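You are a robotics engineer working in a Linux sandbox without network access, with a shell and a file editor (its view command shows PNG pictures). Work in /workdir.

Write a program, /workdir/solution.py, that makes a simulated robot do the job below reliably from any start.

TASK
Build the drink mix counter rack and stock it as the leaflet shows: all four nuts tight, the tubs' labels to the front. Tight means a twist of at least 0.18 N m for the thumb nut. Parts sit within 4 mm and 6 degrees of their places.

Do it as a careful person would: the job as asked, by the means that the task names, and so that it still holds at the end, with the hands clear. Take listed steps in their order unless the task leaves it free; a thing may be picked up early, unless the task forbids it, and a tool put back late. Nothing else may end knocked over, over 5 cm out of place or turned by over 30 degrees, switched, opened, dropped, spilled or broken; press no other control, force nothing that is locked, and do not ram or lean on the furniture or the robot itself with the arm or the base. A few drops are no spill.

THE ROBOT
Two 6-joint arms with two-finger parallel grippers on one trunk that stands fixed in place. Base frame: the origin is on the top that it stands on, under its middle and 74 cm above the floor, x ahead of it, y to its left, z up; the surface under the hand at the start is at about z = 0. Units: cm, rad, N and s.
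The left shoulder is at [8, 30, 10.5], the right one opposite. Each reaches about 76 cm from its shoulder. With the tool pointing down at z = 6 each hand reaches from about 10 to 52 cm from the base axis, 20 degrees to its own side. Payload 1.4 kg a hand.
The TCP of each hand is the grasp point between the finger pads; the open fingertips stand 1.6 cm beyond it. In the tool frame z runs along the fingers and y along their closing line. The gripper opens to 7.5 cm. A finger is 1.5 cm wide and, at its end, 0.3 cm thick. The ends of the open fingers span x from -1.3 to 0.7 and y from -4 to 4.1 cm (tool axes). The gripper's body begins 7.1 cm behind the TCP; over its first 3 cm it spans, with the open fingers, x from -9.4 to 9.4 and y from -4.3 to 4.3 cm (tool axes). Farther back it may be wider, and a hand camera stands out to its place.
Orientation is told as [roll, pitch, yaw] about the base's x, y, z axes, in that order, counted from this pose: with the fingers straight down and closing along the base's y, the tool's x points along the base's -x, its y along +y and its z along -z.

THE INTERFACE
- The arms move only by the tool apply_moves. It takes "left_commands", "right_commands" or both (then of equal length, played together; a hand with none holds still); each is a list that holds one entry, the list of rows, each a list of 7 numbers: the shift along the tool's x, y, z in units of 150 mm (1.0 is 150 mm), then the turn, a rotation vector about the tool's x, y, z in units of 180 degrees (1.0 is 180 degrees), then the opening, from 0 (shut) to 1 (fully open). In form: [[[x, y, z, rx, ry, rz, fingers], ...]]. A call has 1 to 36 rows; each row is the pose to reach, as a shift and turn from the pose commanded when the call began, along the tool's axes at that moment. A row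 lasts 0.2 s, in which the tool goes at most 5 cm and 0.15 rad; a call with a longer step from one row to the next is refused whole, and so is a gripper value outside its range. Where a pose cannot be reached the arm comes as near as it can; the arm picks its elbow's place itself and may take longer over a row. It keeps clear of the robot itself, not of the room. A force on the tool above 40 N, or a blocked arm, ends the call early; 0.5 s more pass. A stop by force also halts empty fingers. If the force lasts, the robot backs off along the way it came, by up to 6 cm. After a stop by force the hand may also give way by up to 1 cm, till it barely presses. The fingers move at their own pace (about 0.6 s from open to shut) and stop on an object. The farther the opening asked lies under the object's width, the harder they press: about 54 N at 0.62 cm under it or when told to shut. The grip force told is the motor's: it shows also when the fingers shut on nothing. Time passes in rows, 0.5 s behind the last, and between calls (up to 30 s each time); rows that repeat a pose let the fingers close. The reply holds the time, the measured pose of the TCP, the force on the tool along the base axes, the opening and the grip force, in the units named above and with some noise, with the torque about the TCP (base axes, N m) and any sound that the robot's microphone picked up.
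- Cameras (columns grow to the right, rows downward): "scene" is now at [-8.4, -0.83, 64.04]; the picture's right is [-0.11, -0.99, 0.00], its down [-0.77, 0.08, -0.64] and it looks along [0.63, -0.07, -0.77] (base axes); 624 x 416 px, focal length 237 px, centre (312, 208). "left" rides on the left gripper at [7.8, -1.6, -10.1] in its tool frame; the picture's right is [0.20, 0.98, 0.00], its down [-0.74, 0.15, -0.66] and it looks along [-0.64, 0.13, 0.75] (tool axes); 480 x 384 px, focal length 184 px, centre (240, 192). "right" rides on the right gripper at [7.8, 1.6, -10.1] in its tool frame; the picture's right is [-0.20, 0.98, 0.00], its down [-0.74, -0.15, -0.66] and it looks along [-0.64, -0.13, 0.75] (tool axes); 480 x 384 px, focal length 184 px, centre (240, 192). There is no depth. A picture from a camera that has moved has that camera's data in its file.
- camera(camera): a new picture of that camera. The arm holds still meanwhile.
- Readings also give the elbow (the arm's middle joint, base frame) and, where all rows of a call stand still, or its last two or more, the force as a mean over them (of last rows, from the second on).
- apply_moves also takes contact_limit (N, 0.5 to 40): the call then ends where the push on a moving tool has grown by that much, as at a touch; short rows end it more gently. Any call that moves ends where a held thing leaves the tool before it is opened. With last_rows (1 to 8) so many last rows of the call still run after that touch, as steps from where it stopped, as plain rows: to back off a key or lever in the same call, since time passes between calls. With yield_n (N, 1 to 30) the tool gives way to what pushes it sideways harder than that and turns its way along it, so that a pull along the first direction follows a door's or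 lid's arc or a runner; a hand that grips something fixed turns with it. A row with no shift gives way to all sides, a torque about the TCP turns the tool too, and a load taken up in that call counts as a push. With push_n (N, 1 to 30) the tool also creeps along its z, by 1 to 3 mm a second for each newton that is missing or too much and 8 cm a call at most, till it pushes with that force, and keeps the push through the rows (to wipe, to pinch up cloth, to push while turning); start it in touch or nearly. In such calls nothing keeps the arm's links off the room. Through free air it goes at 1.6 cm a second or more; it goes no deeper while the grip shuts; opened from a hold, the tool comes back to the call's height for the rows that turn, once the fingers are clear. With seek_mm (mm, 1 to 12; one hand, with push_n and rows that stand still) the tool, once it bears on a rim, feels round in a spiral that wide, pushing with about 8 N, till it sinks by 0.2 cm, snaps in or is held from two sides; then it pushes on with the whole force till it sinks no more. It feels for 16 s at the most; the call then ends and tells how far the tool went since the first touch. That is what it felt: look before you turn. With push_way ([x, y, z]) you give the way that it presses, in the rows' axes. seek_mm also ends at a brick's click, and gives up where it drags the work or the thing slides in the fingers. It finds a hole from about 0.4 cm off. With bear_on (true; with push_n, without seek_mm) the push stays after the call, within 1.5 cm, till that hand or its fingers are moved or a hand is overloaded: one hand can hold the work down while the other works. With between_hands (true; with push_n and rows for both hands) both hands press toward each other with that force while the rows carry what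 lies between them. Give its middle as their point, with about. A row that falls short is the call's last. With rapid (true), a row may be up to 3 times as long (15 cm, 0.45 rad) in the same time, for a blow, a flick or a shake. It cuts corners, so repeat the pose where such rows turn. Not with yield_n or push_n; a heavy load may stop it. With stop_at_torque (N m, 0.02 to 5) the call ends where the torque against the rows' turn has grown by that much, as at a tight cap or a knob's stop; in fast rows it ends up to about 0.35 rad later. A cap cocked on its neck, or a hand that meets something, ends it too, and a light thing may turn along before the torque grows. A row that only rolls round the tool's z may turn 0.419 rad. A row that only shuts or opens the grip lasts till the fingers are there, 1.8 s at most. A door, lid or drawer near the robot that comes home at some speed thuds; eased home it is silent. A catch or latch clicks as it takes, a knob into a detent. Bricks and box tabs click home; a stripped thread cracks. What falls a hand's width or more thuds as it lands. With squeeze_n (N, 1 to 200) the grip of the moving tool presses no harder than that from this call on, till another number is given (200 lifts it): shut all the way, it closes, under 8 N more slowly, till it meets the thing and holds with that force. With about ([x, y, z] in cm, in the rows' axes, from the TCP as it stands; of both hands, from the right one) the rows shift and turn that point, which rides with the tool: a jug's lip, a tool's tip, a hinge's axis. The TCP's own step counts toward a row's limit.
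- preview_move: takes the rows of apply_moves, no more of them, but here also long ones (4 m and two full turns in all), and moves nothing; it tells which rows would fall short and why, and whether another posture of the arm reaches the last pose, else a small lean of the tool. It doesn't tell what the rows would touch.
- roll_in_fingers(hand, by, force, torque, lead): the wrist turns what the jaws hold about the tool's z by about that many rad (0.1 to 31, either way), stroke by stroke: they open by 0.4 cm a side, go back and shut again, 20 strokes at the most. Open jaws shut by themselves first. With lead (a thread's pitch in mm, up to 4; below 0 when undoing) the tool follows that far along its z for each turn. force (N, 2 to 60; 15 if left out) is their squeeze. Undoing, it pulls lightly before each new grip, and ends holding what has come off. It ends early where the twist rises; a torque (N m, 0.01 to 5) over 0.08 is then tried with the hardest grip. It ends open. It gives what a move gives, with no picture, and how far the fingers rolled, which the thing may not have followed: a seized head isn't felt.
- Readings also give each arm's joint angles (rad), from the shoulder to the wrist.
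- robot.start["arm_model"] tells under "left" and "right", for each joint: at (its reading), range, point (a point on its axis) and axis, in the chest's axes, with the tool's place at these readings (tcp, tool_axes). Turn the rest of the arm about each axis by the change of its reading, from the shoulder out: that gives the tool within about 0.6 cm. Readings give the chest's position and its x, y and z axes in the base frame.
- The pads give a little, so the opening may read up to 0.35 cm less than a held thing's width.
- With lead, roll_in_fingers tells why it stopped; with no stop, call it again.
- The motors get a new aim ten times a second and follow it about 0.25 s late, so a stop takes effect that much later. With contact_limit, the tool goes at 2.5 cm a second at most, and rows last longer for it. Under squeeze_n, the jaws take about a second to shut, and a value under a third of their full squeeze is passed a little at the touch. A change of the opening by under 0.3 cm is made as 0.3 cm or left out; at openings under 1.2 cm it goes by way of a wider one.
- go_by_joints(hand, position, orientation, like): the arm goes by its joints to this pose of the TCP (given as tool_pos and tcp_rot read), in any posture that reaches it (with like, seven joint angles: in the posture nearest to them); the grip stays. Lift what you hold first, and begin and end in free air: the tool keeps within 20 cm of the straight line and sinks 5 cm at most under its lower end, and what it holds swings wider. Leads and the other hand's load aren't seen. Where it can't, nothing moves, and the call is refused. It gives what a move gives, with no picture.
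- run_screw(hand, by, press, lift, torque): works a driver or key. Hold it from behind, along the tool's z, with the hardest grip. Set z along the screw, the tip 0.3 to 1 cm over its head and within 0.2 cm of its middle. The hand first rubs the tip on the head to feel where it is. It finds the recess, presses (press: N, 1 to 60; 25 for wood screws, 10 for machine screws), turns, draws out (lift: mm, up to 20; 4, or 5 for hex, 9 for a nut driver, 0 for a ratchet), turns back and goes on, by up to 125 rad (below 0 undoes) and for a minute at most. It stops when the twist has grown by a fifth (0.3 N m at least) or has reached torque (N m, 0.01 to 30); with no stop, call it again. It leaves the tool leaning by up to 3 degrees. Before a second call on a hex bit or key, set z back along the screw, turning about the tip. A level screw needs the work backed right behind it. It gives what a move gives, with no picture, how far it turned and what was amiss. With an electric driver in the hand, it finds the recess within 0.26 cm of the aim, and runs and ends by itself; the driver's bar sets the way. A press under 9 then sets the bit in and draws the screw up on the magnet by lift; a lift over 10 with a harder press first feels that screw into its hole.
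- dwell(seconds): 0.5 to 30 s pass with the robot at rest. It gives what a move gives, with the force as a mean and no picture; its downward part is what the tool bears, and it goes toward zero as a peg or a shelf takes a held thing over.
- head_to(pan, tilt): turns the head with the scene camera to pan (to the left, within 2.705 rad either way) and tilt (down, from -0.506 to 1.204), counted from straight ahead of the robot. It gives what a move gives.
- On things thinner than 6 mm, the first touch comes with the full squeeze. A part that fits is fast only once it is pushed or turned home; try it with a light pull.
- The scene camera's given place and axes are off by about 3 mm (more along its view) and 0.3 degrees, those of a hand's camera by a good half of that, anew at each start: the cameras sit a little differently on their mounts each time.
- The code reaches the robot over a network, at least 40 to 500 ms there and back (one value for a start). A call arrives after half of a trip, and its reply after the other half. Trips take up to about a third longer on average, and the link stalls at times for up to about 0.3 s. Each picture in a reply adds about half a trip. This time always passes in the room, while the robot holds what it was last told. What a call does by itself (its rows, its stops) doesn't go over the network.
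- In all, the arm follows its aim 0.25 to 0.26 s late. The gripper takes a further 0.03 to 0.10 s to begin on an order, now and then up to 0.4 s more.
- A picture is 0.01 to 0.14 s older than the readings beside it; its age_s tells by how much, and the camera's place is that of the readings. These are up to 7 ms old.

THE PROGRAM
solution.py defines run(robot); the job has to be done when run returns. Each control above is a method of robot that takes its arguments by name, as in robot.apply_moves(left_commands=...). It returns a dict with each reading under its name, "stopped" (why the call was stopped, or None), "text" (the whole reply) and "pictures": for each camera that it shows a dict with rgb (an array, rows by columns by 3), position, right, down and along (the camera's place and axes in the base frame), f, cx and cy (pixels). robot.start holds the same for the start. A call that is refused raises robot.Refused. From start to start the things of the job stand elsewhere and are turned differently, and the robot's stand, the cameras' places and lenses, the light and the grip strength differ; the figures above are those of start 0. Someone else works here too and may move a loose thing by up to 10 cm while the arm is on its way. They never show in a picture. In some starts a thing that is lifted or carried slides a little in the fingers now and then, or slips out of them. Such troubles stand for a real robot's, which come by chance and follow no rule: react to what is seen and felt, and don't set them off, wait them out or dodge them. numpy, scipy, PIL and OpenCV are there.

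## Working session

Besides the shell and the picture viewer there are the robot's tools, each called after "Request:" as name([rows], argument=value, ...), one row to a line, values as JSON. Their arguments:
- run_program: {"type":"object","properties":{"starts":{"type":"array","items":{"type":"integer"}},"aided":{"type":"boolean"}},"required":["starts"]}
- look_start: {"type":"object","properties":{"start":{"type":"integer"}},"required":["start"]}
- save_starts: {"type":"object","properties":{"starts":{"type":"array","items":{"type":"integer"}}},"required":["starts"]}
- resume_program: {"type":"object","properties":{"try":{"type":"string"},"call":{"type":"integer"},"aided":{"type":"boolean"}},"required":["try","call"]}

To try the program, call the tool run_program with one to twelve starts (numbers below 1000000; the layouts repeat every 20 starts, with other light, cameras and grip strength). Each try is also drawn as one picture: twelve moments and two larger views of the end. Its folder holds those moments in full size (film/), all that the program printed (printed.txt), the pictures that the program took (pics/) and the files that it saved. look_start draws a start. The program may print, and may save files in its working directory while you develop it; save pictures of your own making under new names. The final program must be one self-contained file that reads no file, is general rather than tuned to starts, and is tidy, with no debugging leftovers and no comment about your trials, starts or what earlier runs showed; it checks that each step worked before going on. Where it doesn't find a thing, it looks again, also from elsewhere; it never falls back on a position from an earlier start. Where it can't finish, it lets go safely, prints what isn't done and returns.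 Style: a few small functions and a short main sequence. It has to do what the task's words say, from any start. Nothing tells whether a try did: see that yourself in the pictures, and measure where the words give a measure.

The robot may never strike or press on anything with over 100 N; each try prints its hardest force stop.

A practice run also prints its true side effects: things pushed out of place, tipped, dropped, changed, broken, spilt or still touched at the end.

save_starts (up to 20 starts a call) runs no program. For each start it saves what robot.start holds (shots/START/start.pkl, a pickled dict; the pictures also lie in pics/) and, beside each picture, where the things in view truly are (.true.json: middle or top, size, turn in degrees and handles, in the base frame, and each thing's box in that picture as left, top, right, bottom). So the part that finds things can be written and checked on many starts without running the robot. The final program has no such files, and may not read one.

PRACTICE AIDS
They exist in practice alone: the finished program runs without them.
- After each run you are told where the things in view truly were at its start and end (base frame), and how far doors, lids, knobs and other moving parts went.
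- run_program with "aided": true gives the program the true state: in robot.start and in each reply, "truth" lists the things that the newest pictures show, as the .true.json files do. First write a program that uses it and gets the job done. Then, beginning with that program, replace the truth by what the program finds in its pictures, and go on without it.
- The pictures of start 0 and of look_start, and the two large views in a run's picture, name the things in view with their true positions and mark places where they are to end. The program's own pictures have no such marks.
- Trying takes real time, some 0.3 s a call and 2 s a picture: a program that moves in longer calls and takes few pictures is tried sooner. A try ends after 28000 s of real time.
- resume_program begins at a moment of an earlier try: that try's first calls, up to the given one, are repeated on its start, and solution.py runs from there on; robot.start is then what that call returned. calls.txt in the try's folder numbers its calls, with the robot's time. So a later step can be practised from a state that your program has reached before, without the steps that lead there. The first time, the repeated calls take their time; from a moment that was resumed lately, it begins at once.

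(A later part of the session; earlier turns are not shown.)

```bash
cd /workdir; wc -l src/*.py dev/*.py; cat tools/build.sh; cat tools/ed.py
```

```text
   248 src/a_shapes.py
   363 src/b_belief.py
   325 src/c_arm.py
   231 src/d_world.py
   227 src/e_find.py
   382 src/f_handle.py
   199 src/g_steps.py
   178 src/h_build.py
    97 src/i_nuts.py
    42 src/j_tubs.py
    40 src/k_main.py
   147 dev/dev.py
    15 dev/x1.py
    16 dev/x2.py
    12 dev/x3.py
    14 dev/x4.py
    45 dev/x5.py
    15 dev/x6.py
    23 dev/x7.py
    15 dev/x8.py
    32 dev/x9.py
  2666 total
#!/bin/bash
# build.sh [dev files...] -> solution.py
cd /workdir
cat src/[a-z]_*.py "$@" > solution.py
cp solution.py tools/sol.py
def sub(path, old, new):
    path = path if '/' in path else __import__('glob').glob(f'/workdir/src/{path}_*.py')[0]
    s = open(path).read()
    assert s.count(old) == 1, (path, s.count(old), old[:70])
    open(path, 'w').write(s.replace(old, new))
def cut(path, first, last, new):
    """Replaces from `first` up to (not including) `last` (None: the end)."""
    path = path if '/' in path else __import__('glob').glob(f'/workdir/src/{path}_*.py')[0]
    s = open(path).read()
    assert s.count(first) == 1, (path, s.count(first), first[:70])
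    i = s.index(first); j = s.index(last, i + 1) if last else len(s)
    open(path, 'w').write(s[:i] + new + s[j:])
```

```bash
cd /workdir; cat src/f_handle.py
```

```text
# ---------------------------------------------------------------- looking

def viewpoints(world, arm, point, distance, margin, count):
    """Free motor angles from which the hand's camera has that point in the open half of its picture, and its places."""
    T = np.array([pointing((0, 0, 0), arm.bearing(point) + yaw, pitch, roll) for yaw, pitch, roll
                  in RANDOM.uniform((-80, -5, -20), (80, 85, 20), (count, 3)) * DEG])
    rays = arm.lens.rays(RANDOM.uniform((170, 70), (310, 140), (count, 2)))
    rays *= distance * RANDOM.uniform(0.85, 1.2, (count, 1)) / norm(rays, axis=1, keepdims=True)
    T[:, :3, 3] = point - (T[:, :3, :3] @ carry(arm.true_mount(), rays)[..., None])[..., 0]
    Q, room = arm.solve(T)
    good = room > 0.08
    if good.any():
        good[good] = world.clearance(arm, Q[good], cap=margin) >= margin
    return Q[good], (T[good] @ arm.true_mount())[:, :3, 3]


def go_and_see(world, arm, points, distance=20, margin=2.5, facing=(0, 0, 0)):
    """Takes the hand's camera to where these points show, if possible from the side that `facing` points to."""
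    middle, other = points.mean(0), world.other(arm)
    for farther, share, count in ((1, 1, 500), (1.4, 1, 800), (1.2, 0.6, 2000), (1.9, 0.6, 2000)):
        Q, eyes = viewpoints(world, arm, middle, distance * farther, margin * share, count)
        if len(Q):
            break
    else:
        raise Trouble(f"the {arm.side} hand finds no place to look from")
    Q, eyes, balls = Q[:60], eyes[:60], other.balls(other.q, other.gap)[0]
    merit = np.array([1 - hidden(eye, points, world.solids(), balls).mean() for eye in eyes])
    merit += np.minimum(arm.room(Q), 0.3) / 2 - 0.04 * norm(Q - arm.q, axis=1)
    merit += 0.5 * (eyes - middle) @ facing / norm(eyes - middle, axis=1)
    world.go(arm, Q[np.argsort(-merit)[:3]], min(margin, 4))


def top_of(thing):
    return carry(thing.pose(), thing.shape.points[:: 1 + len(thing.shape.points) // 40] + [0, 0, 0.1])


def shows(world, arm, wanted):
    """Takes a picture; true if the part is in it. Loose parts that fit it badly are sought near their places."""
    view = world.view(arm)
    seen = world.study(view, [wanted])
    for thing in [t for t in world.things if t.parent is None and not t.lost]:
        sighting = seen.get(thing)
        quality, plain = (sighting.quality, sighting.plain() and sighting.count > 35) if sighting else (0, False)
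        absent = wanted.rides_on(thing) and not any(t in seen and seen[t].fits for t in (thing, wanted))
        if absent or plain and quality < (0.75 if thing.kind == "shelf" else 0.4):
            anyhow = not upright(thing.pose()) or thing.place()[2] > 0.3
            if search(world, view, thing, 13, max(FITS, quality + 0.12), anyhow) and wanted.rides_on(thing):
                seen = world.study(view, [wanted])
    return wanted in seen and seen[wanted].fits


def nearer_arm(world, place):
    return min(world.arms, key=lambda arm: norm(arm.pivots[0, :2] - place[:2]))


def search_near(world, place, things, within=np.inf, anyhow=False, distance=30):
    """Searches for these parts with a hand's camera over that place. Returns those not found."""
    arm = world.work_with(nearer_arm(world, place))
    go_and_see(world, arm, place * [1, 1, 0] + ring(distance / 5, 1.5), distance)
    view = world.view(arm)
    world.study(view)
    return [thing for thing in things if not search(world, view, thing, within, anyhow=anyhow)]


def sweep(world, things, anyhow=False):
    """Searches the whole table for these parts with the hands' cameras. Returns those not found."""
    for place in grid((16, 42), (20, 38, 0, -20, -40), [0]):
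        if things and world.right_end < place[1] < world.left_end:
            things = search_near(world, place, things, anyhow=anyhow)
    return things


def find_again(world, thing):
    """Looks for a part that is not where it was: near by, then from the head, then everywhere."""
    thing = thing.parent if isinstance(thing.parent, Thing) and thing.parent.kind == "holder" else thing
    thing.attach(None)
    thing.missing, anyhow = True, thing.kind not in ("base", "holder")
    if search_near(world, thing.place(), [thing], 16, anyhow):
        world.park(nearer_arm(world, thing.place()))
        if survey(world, [thing], anyhow) and sweep(world, [thing], anyhow):
            raise Trouble(f"a {thing} is not to be found")
    if thing.shape.round:
        search_near(world, thing.place(), [thing], 3.5, anyhow, 17)


def look_at(world, thing, facing=(-0.9, 0, 0.5)):
    """Looks at a loose part from near by, and searches for it if it is not there."""
    arm = world.work_with(nearer_arm(world, thing.place()))
    go_and_see(world, arm, top_of(thing), 17 + thing.shape.radius / 2, 3, np.array(facing))
    if not shows(world, arm, thing):
        find_again(world, thing)


def calibrate(world, arm):
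    """Looks at the parts from several sides, till the arm's model agrees with the pictures."""
    world.work_with(arm)
    targets = sorted((t for t in world.things if not t.parent and not t.lost),
                     key=lambda t: norm(t.place()[:2] - arm.pivots[0, :2]))
    base, good = world.all("base")[0], 0
    for k, target in enumerate([base, base, *targets[:8:2], base, *targets[1:8:2], base]):
        distance, margin = (36, 7) if good < 1 else (27, 5) if good < 3 else (20, 3)
        go_and_see(world, arm, top_of(target), distance, margin, np.array([0, arm.sign * (-1) ** k * 0.6, 0]))
        view = world.view(arm)
        seen = world.study(view)
        good += sum(s.count for s in seen.values() if s.fits) > 150
        if base in seen and seen[base].fits and Colours(world, view).front_shows(base) < -0.15:
            base.put(None, base.pose() @ turn(z=np.pi), ON_TABLE)
            world.study(view)
        if good >= 7:
            return
    if good < 4:
        raise Trouble(f"the {arm.side} hand's camera does not make out the parts")


# ---------------------------------------------------------------- taking and setting down

class Grip(NamedTuple):
    """A part's least and greatest width between the fingers, their opening round it, and their squeeze."""
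    least: float
    most: float
    opening: float
    squeeze: float = 200


GRIPS = {"base": Grip(2.14, 2.14, 3.9), "frame": Grip(1.2, 1.8, 2.8), "shelf": Grip(5.6, 5.6, 7.1),
         "sign": Grip(0.4, 0.4, 2.4), "nut": Grip(2.54, 2.54, 3.75), "tub": Grip(4.26, 4.26, 5.45, 25)}
BACK, ABOVE, RELEASE = 6.0, 2.5, 0.7
IN_HAND = spread((0.2, 0.08, 0.2), (1.2, 3, 1.2))
HAND_CORNERS = np.array([(0, 0, TIP, 1), (-10, 0, -6.3, 1), (9, 0, -10, 1), (0, 0, -30, 1)])
ALL_ROUND = np.arange(0, 360, 15)
AWKWARD, REGRASP = 3.2, 1.0


def touching(point, depth, *degrees):
    """A tool pose with this yaw, pitch and roll, whose fingertips reach that far past the point."""
    return pointing(point, *np.radians(degrees)) @ shift(z=depth - TIP)


def unzip(pairs):
    return tuple(map(np.array, zip(*pairs)))


@functools.cache
def grasps(kind):
    """Tool poses in the part's frame, each with a cost. The steep ones are for parts that have fallen over."""
    pairs = itertools.product
    if kind == "base":
        return [(touching((x, y, 2.05), 0.7, yaw, pitch), pitch / 60)
                for x, y, yaw, pitch in pairs((-SPAN, SPAN), (-6.5, 0, 7), (-90, 90), (0, 15, 30))]
    if kind == "frame":
        return ([(touching((0, 0.2, 8.6), 1.6, 90, pitch), abs(pitch - 30) / 60) for pitch in range(10, 55, 5)]
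                + [(touching((0, 0.22, 5.6), 0.1, yaw, pitch), 2)
                   for yaw, pitch in pairs((0, 180), (-90, -70, -55, -50, 62, 68, 75, 90))])
    if kind == "shelf":
        return [(touching((side * 3, 0, 1.1), 0.8, 90 + side * 90, pitch), pitch / 60)
                for side, pitch in pairs((-1, 1), range(0, 40, 5))]
    if kind == "sign":
        return [(touching((side * x, 0, 6.2), 1.2, 90 + side * 90, pitch), x / 20 + pitch / 100)
                for side, x, pitch in pairs((-1, 1), (2, 4, 6), range(20, 55, 5))]
    if kind == "nut":
        return ([(touching((0, 0, 1.1), 0.75 if abs(pitch) < 125 else 0.05, yaw, pitch), min(1.5, abs(pitch) / 40))
                 for yaw, pitch in pairs(ALL_ROUND, range(-170, 181, 10))]
                + [(touching((0, 0, 1.1), 0.55, *angles), 1.8) for angles in pairs(ALL_ROUND, (-30, -20), (-10, 10))])
    return [(touching((0, 0, 5.4), 1.2, yaw, pitch), abs(pitch) / 100 + (not 0 <= pitch <= 50))
            for yaw, pitch in pairs(ALL_ROUND, range(-60, 71, 10))]


def tool_efforts(world, arm, thing, tools, opening):
    """What it costs the arm to go to these tool poses, and to lift or draw back from them: 0 to 2, or inf."""
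    costs, chosen = np.full(len(tools), np.inf), np.flatnonzero(arm.solve(tools)[1] > 0.01)
    if len(chosen):
        tools = tools[chosen]
        Q, room = arm.solve(np.stack([tools, shift(z=ABOVE) @ tools, tools @ shift(z=-ABOVE)], 1))
        clear = world.clearance(arm, Q, opening, [thing], bare=True, cap=1.0)
        room, clear = room.reshape(-1, 3).min(1), clear.reshape(-1, 3).min(1)
        costs[chosen] = np.where((room > 0.01) & (clear > 0), 2 - np.minimum(room / 0.25, 1) - clear, np.inf)
    return costs


def efforts(world, arm, thing, poses, holds, taking=True):
    """For each pose of the part and each hold, the arm's cost of taking or leaving it there."""
    poses, holds, grip = np.array(poses), np.array(holds), GRIPS[thing.kind]
    heights = np.einsum("ni,mij->nmj", poses[:, 2], holds)
    n, m = np.nonzero((abs(heights[..., 1]) < 0.25) & ((heights @ HAND_CORNERS.T).min(2) > 0))
    tools, costs = poses[n] @ holds[m], np.full(heights.shape[:2], np.inf)
    if len(tools):
        keys = np.round(tools.reshape(-1, 16) @ np.sqrt(np.arange(16) + np.pi), 7)
        _, distinct, which = np.unique(keys, return_index=True, return_inverse=True)
        opening = grip.opening if taking else grip.most + RELEASE
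        costs[n, m] = np.concatenate([tool_efforts(world, arm, thing, tools[some], opening)
                                      for some in np.array_split(distinct, len(distinct) // 500 + 1)])[which]
    return costs


class Plan(NamedTuple):
    cost: float
    thing: Thing
    arm: Arm = None
    grasp: np.ndarray = None
    goal: np.ndarray = None


def cheapest(plans):
    return min(plans, key=lambda plan: plan.cost)


def best_plan(world, thing, goals):
    """The cheapest plan for moving the part to one of the goals, which are (pose, cost). After troubles it varies."""
    plans, held = [Plan(np.inf, thing)], isinstance(thing.parent, Arm)
    holds, costs = unzip([(inv(thing.mean), 0)] if held else grasps(thing.kind))
    costs = costs + RANDOM.exponential(0.3 * world.troubles, len(costs))
    for arm in [] if not goals else [thing.parent] if held else world.arms:
        taking = costs if held else costs + efforts(world, arm, thing, [thing.pose()], holds)[0]
        usable, (poses, goal_costs) = np.isfinite(taking), unzip(goals)
        if usable.any():
            totals = taking[usable] + efforts(world, arm, thing, poses, holds[usable], False) + goal_costs[:, None]
            goal, k = np.unravel_index(totals.argmin(), totals.shape)
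            plans.append(Plan(totals[goal, k], thing, arm, holds[usable][k], poses[goal]))
    return cheapest(plans)


def lying_poses(thing):
    """The ways in which the part may be laid down at the origin: as usual, or if it has fallen over, anyhow."""
    T = thing.pose()
    spin = np.arctan2(-T[2, 0], -T[2, 1]) if thing.shape.round and abs(T[2, 2]) < 0.95 else 0
    return [turn(z=yaw * DEG) @ resting(thing.shape, rest) @ turn(z=spin) for yaw in ALL_ROUND
            for rest in RESTS[thing.kind] if upright(rest) or not upright(T)]


def free_spots(world, thing, users, avoid=()):
    """Poses on the table, with costs, at a few places within easy reach of each of these arms."""
    def costs_at(places, lyings):
        poses = np.array([shift(*place) for place in places])[:, None] @ lyings
        points = carry_each(poses.reshape(-1, 4, 4), thing.shape.points[::3])
        room = world.gaps(np.pad(points, ((0, 0), (0, 0), (0, 1))), [thing], 6.0)
        if len(avoid):
            room = np.minimum(room, KDTree(avoid[:, :2]).query(points[..., :2])[0].min(1) - 1)
        crowding = np.where(room > 0.9, (6 - room) * 0.4 + 2 * (room < 1.5), np.inf).reshape(len(places), -1)
        return poses, crowding + norm(places - thing.place(), axis=1)[:, None] / 60

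    lyings, spots = np.array(lying_poses(thing)), []
    table = grid(np.arange(8, 44, 2.0), np.arange(world.right_end + 4, world.left_end - 4, 2.0), [0])
    for user in users if len(lyings) else ():
        places = table[abs(norm(table[:, :2] - user.pivots[0, :2], axis=1) - 30) < 10]
        costs = costs_at(places, lyings[:1] if thing.shape.round else lyings[:12])[1].min(1)
        for _ in range(6):
            best = places[[costs.argmin()]]
            spots += [spot for spot in zip(*(part[0] for part in costs_at(best, lyings))) if spot[1] < np.inf]
            costs[norm(places - best, axis=1) < 7] += 10
    return spots


def stages(world, thing, goals):
    """Poses on the table, each with the cost of getting the part on from there to a goal, by further regrasps too."""
    spots = free_spots(world, thing, world.arms)
    if not spots:
        return []
    (poses, costs), (ends, end_costs), (holds, hold_costs) = map(unzip, (spots, goals, grasps(thing.kind)))
    there = np.array([efforts(world, arm, thing, poses, holds) for arm in world.arms])
    onward = np.array([(efforts(world, arm, thing, ends, holds, False) + end_costs[:, None]).min(0) for arm in world.arms])
    for _ in range(4):
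        values = costs + REGRASP + (there + (onward + hold_costs)[:, None]).min((0, 2))
        onward = np.minimum(onward, (there + values[:, None]).min(1))
    return [stage for stage in zip(poses, values) if stage[1] < np.inf]


def reach(world, arm, *tools):
    """Goes to the first of these tool poses that is free and within reach."""
    Q, room = arm.solve(np.array(tools))
    if room.max() < 0:
        raise Trouble(f"the {arm.side} hand cannot reach there")
    merit = np.minimum(room, 0.02) * 200 + world.clearance(arm, Q, cap=0.5)
    world.go(arm, [Q[k] for k in np.argsort(-merit, kind="stable") if room[k] >= 0])


def holds_it(arm, thing):
    return GRIPS[thing.kind].least - 0.45 < arm.gap < GRIPS[thing.kind].most + 0.3


def close_in(world, arm, thing, grasp):
    """Grips the part, after looking whether it is still there."""
    arm.grip(GRIPS[thing.kind].opening)
    planned = thing.pose() @ grasp
    reach(world, arm, *[planned @ shift(z=-back) for back in (BACK, 4, ABOVE)])
    if not shows(world, arm, thing):
        find_again(world, thing)
        raise Trouble(f"a {thing} was not at its place")
    if norm((thing.pose() @ grasp - planned)[:3] * [10, 10, 10, 1]) > 2.5:
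        raise Trouble(f"a {thing} has been moved")
    arm.slide(thing.pose() @ grasp @ shift(z=-ABOVE))
    if not shows(world, arm, thing) or arm.miss(thing.pose() @ grasp @ shift(z=-ABOVE)) > 1.2:
        raise Trouble(f"a {thing} has been moved")
    arm.settle(thing.pose() @ grasp @ shift(z=-ABOVE), 0.3)
    arm.advance(thing.pose() @ grasp)
    if arm.miss(thing.pose() @ grasp) < 1.2:
        arm.settle(thing.pose() @ grasp, 0.2)
    if arm.miss(thing.pose() @ grasp) > 0.6:
        raise Trouble(f"the fingers do not get round a {thing}")
    arm.grip(0, GRIPS[thing.kind].squeeze)
    if not holds_it(arm, thing):
        raise Trouble(f"the fingers missed a {thing}")


def take(world, plan):
    cost, thing, arm, grasp, _ = plan
    if cost == np.inf:
        raise Trouble(f"neither hand can take a {thing} to its place")
    if thing.parent is not world.work_with(arm):
        close_in(world, arm, thing, grasp)
        thing.clasp(arm, grasp, IN_HAND)
        thing.placed, thing.clues = False, thing.clues * 0.5
        arm.slide(shift(z=ABOVE) @ arm.pose(), 0.7)
    check_load(world, arm, thing)


def let_go(world, arm, thing, parent, play):
    """Leaves the part with its new parent, and draws the hand back."""
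    arm.grip(max(GRIPS[thing.kind].least, arm.gap) + RELEASE)
    thing.attach(parent)
    thing.play = play
    back_off(world, arm)


def back_off(world, arm):
    """Draws the empty hand back by the freest of a few straight ways."""
    here = arm.pose()
    ends = [end for way in (4.5, 3, 1.5) for end in (here @ shift(z=-way), shift(z=way) @ here,
                                                     arm.lifted(here @ shift(z=-way / 2), way / 2, 0.035 * way))]
    Q, room = arm.solve([between(here, end, part) for end in ends for part in (0.3, 0.6, 1)], arm.q)
    merits = np.minimum(world.clearance(arm, Q), [0.2, 0.5, 1] * len(ends)) + 100 * np.minimum(room, 0)
    arm.slide(ends[np.argmax(merits.reshape(-1, 3).sum(1) - 0.02 * np.arange(len(ends)))], 0.8)


def check_load(world, arm, thing):
    """Feels whether the part is still in the fingers and looks how it lies there. Tells if it showed."""
    if not holds_it(arm, thing):
        raise Trouble(f"a {thing} slipped out of the fingers")
    other = world.other(arm)
    thing.loosen(thing.play * 0.3)
    return any([shows(world, eye, thing) for eye in ([arm] if other.is_parked() else [other, arm])])


def carry_over(world, arm, thing, goal, height):
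    """Carries the held part to a little over that height above the goal, which is a function giving its pose."""
    reach(world, arm, *[shift(z=height + more) @ goal() @ inv(thing.mean) for more in (2.5, 1.2, 0.3)])
    check_load(world, arm, thing)


def move_on_table(world, plan):
    _, thing, arm, _, goal = plan
    take(world, plan)
    carry_over(world, arm, thing, lambda: goal, 0.5)
    arm.slide(shift(z=0.8) @ goal @ inv(thing.mean))
    arm.advance(shift(z=-0.1) @ goal @ inv(thing.mean))
    let_go(world, arm, thing, None, ON_TABLE)
    if upright(goal):
        thing.loosen(spread(0.1, 1))
        thing.pin(planar(*thing.place()[:2], yaw_of(thing.pose())), spread((99, 99, 0.03), (0.1, 0.1, 999)))
    if not upright(goal) or not shows(world, arm, thing):
        find_again(world, thing)


def pick(world, things, goals):
    """Takes one of these parts so that it can be set at one of the goals. If need be it is first laid down
    elsewhere or otherwise turned."""
    things = [t for t in things if isinstance(t.parent, Arm)] or things
    plan = cheapest(best_plan(world, thing, goals) for thing in things)
    for _ in range(5):
        if plan.cost < AWKWARD:
            break
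        staging = cheapest(best_plan(world, thing, stages(world, thing, goals)) for thing in things)
        log("   plan", round(plan.cost, 2), "staging", round(staging.cost, 2), staging.arm and (staging.arm.side, staging.goal[:3, 3], round(lean_of(staging.goal) / DEG)))
        if staging.cost >= plan.cost:
            break
        move_on_table(world, staging)
        things = [staging.thing]
        plan = best_plan(world, staging.thing, goals)
    log("   plan", round(plan.cost, 2), plan.arm and (plan.arm.side, round(lean_of(plan.grasp @ DOWN) / DEG)))
    take(world, plan)
    return plan
```

```bash
cd /workdir; cat src/g_steps.py src/h_build.py
```

```text
# ---------------------------------------------------------------- the steps

def look_around(world):
    """Swings the arms aside, finds the parts and calibrates both arms by them."""
    for arm in world.arms:
        arm.slide(arm.ahead(arm.bearing(arm.pose()[:3, 3]), 24, 22, 32 * DEG), 3)
        arm.travel(arm.solve([arm.ahead(arm.sign * 80 * DEG, 24, 24, 36 * DEG), arm.parked()])[0], 3.8)
    missing = survey(world, expect_parts(world))
    base, holder = world.all("base")[0], world.all("holder")[0]
    if base.lost or holder.lost:
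        raise Trouble("the base or the frames are not to be found")
    colours = Colours(world, world.view(world.head))
    if colours.front_shows(base) < 0:
        base.put(None, base.pose() @ turn(z=np.pi), ON_TABLE)
    fence(world, colours)
    for arm in world.arms:
        calibrate(world, arm)
    if missing and sweep(world, missing):
        raise Trouble("not all parts are to be found")
    for thing in sorted(world.things, key=lambda t: t.place()[1])[::-1]:
        if not thing.parent and not thing.confirmed:
            look_at(world, thing)


def stud_top(side, level):
    """In the base's frame."""
    y, z = STEPS[level]
    return np.array([side * SPAN, CHANNEL_Y + y, PLATE + z + STUD])


BASE_LEVERS = np.array([1, 1, 14])


def base_gaps(world, ways, without):
    """How near the base comes to anything at these (x, y, yaw)."""
    points = SHAPES["base"].middles[SHAPES["base"].middles[:, 2] < 1.2][::2]
    balls = np.array([carry(planar(*way), points) for way in ways])
    return world.gaps(np.pad(balls, ((0, 0), (0, 0), (0, 1))), without)


def turning_room(world, sites, side, level):
    """For each site of the rack, through how many degrees a hand could turn the nut on that stud."""
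    yaws = np.arange(-170, -5, 10) if level == "lower" else np.arange(-155, -20, 10)
    tools = np.array([touching(stud_top(side, level), 0, yaw, 0) for yaw in yaws])
    counts = []
    for arm in world.arms:
        Q, room = arm.solve(sites[:, None] @ tools)
        good = room > 0.04
        if good.any():
            good[good] = world.clearance(arm, Q[good], 3.4, world.things, bare=True, cap=1.0) > 0.35
        counts.append(good.reshape(len(sites), -1).sum(1))
    return 10 * np.max(counts, axis=0)


def choose_site(world, base):
    """Where the rack faces the robot, stands free, and has each stud, channel and slot within a hand's reach."""
    def reach_of(holds):
        return world.left.solve(poses[:, None] @ holds)[1].reshape(len(poses), -1).max(1) / DEG

    sites = grid(np.arange(15, 27, 1.0), np.arange(-9, 10, 1.5), np.array([-100, -90, -80]) * DEG)
    fixed = base_gaps(world, sites, [t for t in world.things if t.kind in ("base", "nut", "shelf")])
    sites, fixed = sites[fixed > 1], fixed[fixed > 1]
    if not len(sites):
        raise Trouble("there is no room to build the rack")
    poses = planar_each(*sites.T)
    turning = np.min([turning_room(world, poses, side, level) for side in (-1, 1) for level in STEPS], axis=0)
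    reach = np.min([reach_of([touching((side * SPAN, 0, 13), 1.4, 90, pitch) for pitch in (30, 40)]) for side in (-1, 1)]
                   + [reach_of([touching((-4, SLOT_Y, 29), 1.2, 0, 50)]) / 2], axis=0)
    spared = sum(base_gaps(world, sites, [t for t in world.things if t is not shelf]) > 1.3 for shelf in world.all("shelf"))
    merit = (np.minimum(turning / 8, 7.5) - 10 * (turning < 40) + np.minimum(reach, 6) - 10 * (reach < 1.5)
             + np.minimum(fixed, 3) + 2.5 * spared - 0.1 * abs(sites[:, 0] - 21) - 6 * abs(sites[:, 2] + np.pi / 2))
    log("   plan site", sites[merit.argmax()] / [1, 1, DEG], turning[merit.argmax()], reach[merit.argmax()].round(), fixed[merit.argmax()].round(1))
    return sites[merit.argmax()]


def base_way(world, base, site, detour=False):
    """Poses along a free way for sliding the base, with a random detour if asked. Nuts, and if need be shelves and
    tubs, are to be cleared off it."""
    start = np.r_[base.place()[:2], site[2] + wrap(yaw_of(base.pose()) - site[2])]
    nodes = between_rows(start, site, RANDOM.random(1000)) + RANDOM.normal(size=(1000, 3)) * [4, 5, 0.25]
    for kinds in (["nut"], ["nut", "shelf"], ["nut", "shelf", "tub"]):
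        gaps = functools.partial(base_gaps, world, without=[t for t in world.things if t.kind in kinds or t is base])
        if gaps([site])[0] > 0.8:
            stops = [start, *nodes[gaps(nodes) > 1.5][:int(detour)], site]
            legs = [WayFinder(a, b, BASE_LEVERS, gaps, 1.8).find(lambda: nodes) for a, b in itertools.pairwise(stops)]
            if all(leg is not None for leg in legs):
                return np.array([planar(*way) for leg in legs for a, b in itertools.pairwise(leg)
                                 for way in np.linspace(a, b, int(norm((b - a) * BASE_LEVERS)) + 2)[1:]])
    raise Trouble("there is no free way for the base")


def clear_way(world, base, way):
    """Sets aside what lies in the base's way, and nuts that the rack would shut in. Nuts go to the arm that needs them."""
    swept = np.concatenate([carry(T, base.shape.points) for T in [*way[::2], way[-1]]])
    around = carry(way[-1], grid(range(-15, 16), range(-30, 13), [0]))
    kept_free = {"shelf": swept, "tub": swept, "nut": np.r_[swept, around]}

    def in_way(thing):
        distances = KDTree(kept_free[thing.kind][:, :2]).query(carry(thing.pose(), thing.shape.points)[:, :2])[0]
        return distances.min() < (1.4 if thing.kind == "nut" else 0.8)

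    def awkward(thing):
        holds, costs = unzip(grasps(thing.kind))
        return (costs + efforts(world, nearer_arm(world, thing.place()), thing, [thing.pose()], holds)[0]).min() > 1.5

    for thing in sorted((t for t in world.things if t.kind in kept_free), key=lambda t: t.place()[1]):
        if in_way(thing) or thing.kind == "nut" and awkward(thing):
            ready = sum(nearer_arm(world, t.place()) is world.right and not in_way(t) for t in world.all("nut"))
            for user in world.arms[::-1] if thing.kind != "nut" or ready < 2 else world.arms:
                plan = best_plan(world, thing, free_spots(world, thing, [user], kept_free[thing.kind]))
                if plan.cost < np.inf:
                    break
            if plan.cost < np.inf or in_way(thing):
                move_on_table(world, plan)


def sliding_grasps(world, arm, base, way):
    """For each grasp of a channel: its merit, the grasp, which of the way's poses it reaches, and the arm's balls."""
    gap, (holds, costs) = GRIPS["base"].most + RELEASE, unzip(grasps("base"))
    for grasp, cost in zip(holds, costs + efforts(world, arm, base, [base.pose()], holds)[0]):
        if cost < np.inf:
            Q, room = arm.solve(np.r_[[base.pose()], way] @ grasp)
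            good = (room[1:] > 0.12) & (abs(np.diff(Q, axis=0)).max(1) < 0.4)
            good &= world.clearance(arm, Q[1:], gap, [base], bare=True) > 0.8
            yield -cost, grasp, good, arm.balls(Q[1:], gap)[:, ::2]


def plan_drag(world, base, way):
    """A grasp for each hand, one on either channel, and how many of the way's poses they reach together."""
    best = (-np.inf, 0, None)
    for left, right in itertools.product(*[list(sliding_grasps(world, arm, base, way)) for arm in world.arms]):
        (x, y), good = left[1][:2, 3] + right[1][:2, 3], left[2] & right[2]
        merit = left[0] + right[0] - abs(y) / 6
        if abs(x) < 1 and merit + np.argmin(np.r_[good, False]) > best[0]:
            count = np.argmin(np.r_[good & (ball_gaps(left[3], right[3]) > 4), False])
            best = max(best, (merit + count, count, (left[1], right[1])), key=lambda option: option[0])
    return best[1:]


def pulling(tool, lag):
    """The command under which the soft arm keeps this tool pose while its tip is held back by that much."""
    at = shift(*tool[:3, 3])
    return shift(*lag) @ shift(z=0.2 * norm(lag)) @ at @ turn(*np.cross(lag, [0, 0, 1]) / 26) @ inv(at) @ tool


def drag(world, base, way):
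    """Slides the heavy base with both hands, as far along the way as one grip allows."""
    count, holds = plan_drag(world, base, way)
    if count < min(3, len(way)):
        raise Trouble("the hands cannot slide the base on")
    world.park(world.right)
    for arm, grasp in zip(world.arms, holds):
        close_in(world, arm, base, grasp)
    holds, lags = inv(base.pose()) @ [arm.pose() for arm in world.arms], np.zeros((2, 3))
    for k, goal in enumerate([*way[1:count:2], *[way[count - 1]] * 4]):
        aims = {arm: arm.solve(pulling(goal @ hold, lag), arm.q)[0] for arm, hold, lag in zip(world.arms, holds, lags)}
        stopped = move(aims)
        places = np.array([arm.pose()[:3, 3] for arm in world.arms])
        misses = ((goal @ holds)[:, :3, 3] - places) * [1, 1, 0]
        held = all(holds_it(arm, base) for arm in world.arms)
        if stopped or not held or abs(misses).max() > 6 or 2 * k >= count and abs(misses).max() < 0.3:
            break
        across = (places[0] - places[1]) / norm(places[0] - places[1])
        lags += misses
        lags -= np.outer([0.5, -0.5], across) * ((lags[0] - lags[1]) @ across)
        lags /= max(1, norm(lags, axis=1).max() / 7)
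    now, then = places[0] - places[1], holds[0, :3, 3] - holds[1, :3, 3]
    reached = planar(*places.mean(0)[:2], np.arctan2(now[1], now[0]) - np.arctan2(then[1], then[0]))
    move({arm: [arm.q] for arm in world.arms})
    base.put(None, reached @ shift(*-holds[:, :2, 3].mean(0)), ON_TABLE * 1.5)
    for arm in world.arms:
        arm.grip(GRIPS["base"].most + RELEASE)
    for arm in world.arms:
        back_off(world, arm)
    if not shows(world, world.right, base):
        find_again(world, base)


def set_base(world):
    """Slides the base to where the rack can be built."""
    def rest_of(way):
        count = plan_drag(world, base, way)[0]
        return norm(to_twist(inv(way[-1]) @ way[count - 1])[[0, 1, 5]] * BASE_LEVERS) if count > 2 else np.inf

    base = world.all("base")[0]
    site = choose_site(world, base)
    for _ in range(10):
        if norm(base.place()[:2] - site[:2]) < 0.8 and abs(wrap(yaw_of(base.pose()) - site[2])) < 4 * DEG:
            base.placed = True
            return
        way = base_way(world, base, site)
        clear_way(world, base, way)
        if plan_drag(world, base, way)[0] < min(10, len(way)):
            way = min([way, *[base_way(world, base, site, True) for _ in range(12)]], key=rest_of)
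            clear_way(world, base, way)
        drag(world, base, way)
    raise Trouble("the base does not get to its place")


# ---------------------------------------------------------------- fitting the parts

def offset(thing, goal):
    """How the part lies against the goal, as a twist in the goal's axes."""
    return to_twist(inv(goal) @ thing.pose())


def about(point, motion):
    return shift(*point) @ motion @ shift(*-np.array(point))


def watch(world, arm, points, facing):
    """Brings the other hand's camera to where it sees these points of the work."""
    go_and_see(world, world.other(arm), points, 19, 3, facing)


def follow_load(world, arm, thing):
    """Makes sure that the held part shows, if need be to the other hand."""
    if not check_load(world, arm, thing):
        go_and_see(world, world.other(arm), top_of(thing), 20, 3)
        if not check_load(world, arm, thing):
            raise Trouble(f"a {thing} does not show in the fingers")


def enter(world, arm, thing, way, corner, depth, enough=0.3):
    """Lowers the held part till that corner of it is deep enough in its fit; way(height) gives its pose with the
    corner that high above the rim. Where it lands on the rim, it is lifted and aimed anew."""
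    def tool(height):
        return way(height) @ inv(thing.mean)

    def miss():
        return carry(thing.pose(), corner) - carry(way(0), corner)

    for _ in range(8):
        arm.slide(tool(0.6))
        follow_load(world, arm, thing)
        arm.settle(tool(0.35), 0.1)
        log("   hover", miss(), offset(thing, way(0)) / spread(1, 1))
        arm.advance(tool(-depth))
        follow_load(world, arm, thing)
        log("   down ", miss(), offset(thing, way(0)) / spread(1, 1))
        if miss()[2] < -enough:
            return
        arm.advance(way(0.5) @ inv(way(0)) @ arm.pose())
    raise Trouble(f"a {thing} does not go in")


def leave(world, arm, thing, goal, play):
    """Lets go of a part of the rack, and looks whether it stays at its place."""
    base, other = world.all("base")[0], world.other(arm)
    let_go(world, arm, thing, base, play)
    thing.put(base, inv(base.pose()) @ goal, play * 2)
    seen = not other.is_parked() and shows(world, other, thing) or shows(world, arm, thing)
    log("   end  ", offset(thing, goal) / spread(1, 1), seen)
    if not seen and not inspect(world, thing):
        thing.missing = True
        raise Trouble(f"a {thing} is not at its place")
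    check_place(thing, goal)


def check_place(thing, goal):
    miss, (aside, above) = offset(thing, goal), {"nut": (0.5, 0.7), "tub": (0.32, 0.3)}.get(thing.kind, (0.5, 0.3))
    thing.placed = norm(miss[:2]) < aside and abs(miss[2]) < above and norm(miss[3:]) < 4 * DEG
    if not thing.placed:
        raise Trouble(f"a {thing} does not sit right")


def inspect(world, thing):
    """Looks at a part of the rack from the front; true if it shows where it is taken to be."""
    for arm in sorted(world.arms, key=lambda arm: norm(arm.pivots[0, :2] - thing.place()[:2])):
        go_and_see(world, world.work_with(arm), top_of(thing), 18, 3, -world.all("base")[0].pose()[:3, 1])
        if shows(world, arm, thing):
            return True
    return False


IN_CHANNEL = spread((0.08, 0.1, 0.03), (0.15, 0.6, 0.4))


def fit_frame(world, side):
    base, local = world.all("base")[0], shift(side * SPAN, CHANNEL_Y, PLATE)
    depth, corner = CHANNEL_TOP - PLATE, (0, 8.5, 0)

    def goal(y=0.0, z=0.0, tilt=0.0):
        return base.pose() @ local @ shift(0, y, z) @ about(corner, turn(x=-tilt * DEG))

    _, frame, arm, _, _ = pick(world, world.loose("frame")[:1], [(goal(-0.8, 0.5, 4.5), 0)])
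    carry_over(world, arm, frame, lambda: goal(-0.8, depth, 4.5), 0)
    watch(world, arm, carry(goal(), grid([0], (-8, -4, 0, 4, 8), (2, 5))), -side * base.pose()[:3, 0])
    enter(world, arm, frame, lambda height: goal(-0.8, depth + height, 4.5), corner, 1.0)
    for y, z, tilt in ((0.6, 0.7, 4.5), (0.5, 0.2, 0), (0, -0.6, 0)):
        arm.advance(goal(y, z, tilt) @ inv(frame.mean))
        check_load(world, arm, frame)
        log("   step ", offset(frame, goal()) / spread(1, 1))
    leave(world, arm, frame, goal(), IN_CHANNEL)


def frame_at(world, side):
    """The frame that stands on this side of the base."""
    return max((t for t in world.all("frame") if t.placed), key=lambda t: side * t.mean[0, 3])


def stud(world, side, level):
    """The pose of a stud's foot."""
    return frame_at(world, side).pose() @ shift(0, *STEPS[level])


def across(left, right):
    """The level pose half way between two places, with its x toward the second."""
    return planar(*(left + right)[:2] / 2, np.arctan2(*(right - left)[1::-1]), (left + right)[2] / 2)


def slanting(side, first, second, inward=0.0):
    """A pose across the rack, raised by `first` over the frame on that side and by `second` over the other."""
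    return shift(-side * inward, 0, (first + second) / 2) @ turn(y=side * (second - first) / (2 * SPAN))


def take_across(world, kind, home):
    """Takes a part that goes across the rack either way round. Returns the arm, the part, the rack's side on which
    the hand's camera will be, and the part's turn."""
    goals = [(home @ turn(z=angle), 0) for angle in (0, np.pi)]
    plan = pick(world, world.loose(kind), goals)
    flip = inv(home) @ plan.goal
    return plan.arm, plan.thing, np.sign((flip @ plan.grasp)[0, 0]), flip


ON_STUDS = spread((0.08, 0.08, 0.03), (0.3, 0.15, 0.4))


def fit_shelf(world, level):
    def home():
        return across(*[stud(world, side, level)[:3, 3] for side in (-1, 1)])

    arm, shelf, side, flip = take_across(world, "shelf", home())

    def goal(first, second):
        return home() @ slanting(side, first, second) @ flip

    carry_over(world, arm, shelf, lambda: goal(STUD, STUD + 1.2), 0)
    watch(world, arm, carry(home(), grid(-side * np.array([4, 8, 10.7, 12.5]), (-2.8, 0, 2.8), [STUD + 1])), -home()[:3, 1])
    holes = carry(flip, [(side * SPAN, 0, 0), (-side * SPAN, 0, 0)])
    for frame in world.all("frame"):
        frame.play = spread((0.08, 0.1, 0.03), (0.15, 1.5, 0.4))
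    enter(world, arm, shelf, lambda height: goal(STUD + height, STUD + height + 1.2), holes[0], 0.8)
    enter(world, arm, shelf, lambda height: goal(STUD - 0.9, STUD + height), holes[1], 0.9)
    arm.advance(goal(-0.4, -0.4) @ inv(shelf.mean))
    check_load(world, arm, shelf)
    log("   in   ", offset(shelf, goal(0, 0)) / spread(1, 1))
    leave(world, arm, shelf, goal(0, 0), ON_STUDS)


IN_SLOTS = spread((0.12, 0.06, 0.04), (0.8, 0.15, 0.2))


def fit_sign(world):
    def home():
        return across(*[carry(frame_at(world, side).pose(), (0, SLOT_Y, SLOT_BOTTOM - NOTCH)) for side in (-1, 1)])

    depth = POST_TOP - SLOT_BOTTOM
    arm, sign, side, flip = take_across(world, "sign", home() @ shift(z=depth))

    def goal(first, second, inward=0.0):
        return home() @ about((0, 0, NOTCH), slanting(side, first, second, inward)) @ flip

    carry_over(world, arm, sign, lambda: goal(depth, depth + 2.6, 0.6), 0)
    watch(world, arm, carry(home(), grid(-side * np.array([4, 8, 10.7, 12.5]), [0], (3, 5, 8))),
          -home()[:3, 1] - side * home()[:3, 0])
    ears = carry(flip, [(side * SPAN, 0, NOTCH), (-side * SPAN, 0, NOTCH)])
    enter(world, arm, sign, lambda height: goal(depth + height, depth + height + 2.6, 0.6), ears[0], 0.9)
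    arm.advance(goal(1.6, depth + 1.7, -0.35) @ inv(sign.mean))
    enter(world, arm, sign, lambda height: goal(1.6, depth + height, -0.35), ears[1], 1.0)
    for waypoint in ((1.6, 1.7, 0.5), (0.1, 1.7, 0.5), (0, 1.7, -0.5), (-0.4, -0.5, -0.3)):
        arm.advance(goal(*waypoint) @ inv(sign.mean))
        check_load(world, arm, sign)
        log("   step ", offset(sign, goal(*waypoint)) / spread(1, 1))
    leave(world, arm, sign, goal(0, 0), IN_SLOTS)
```

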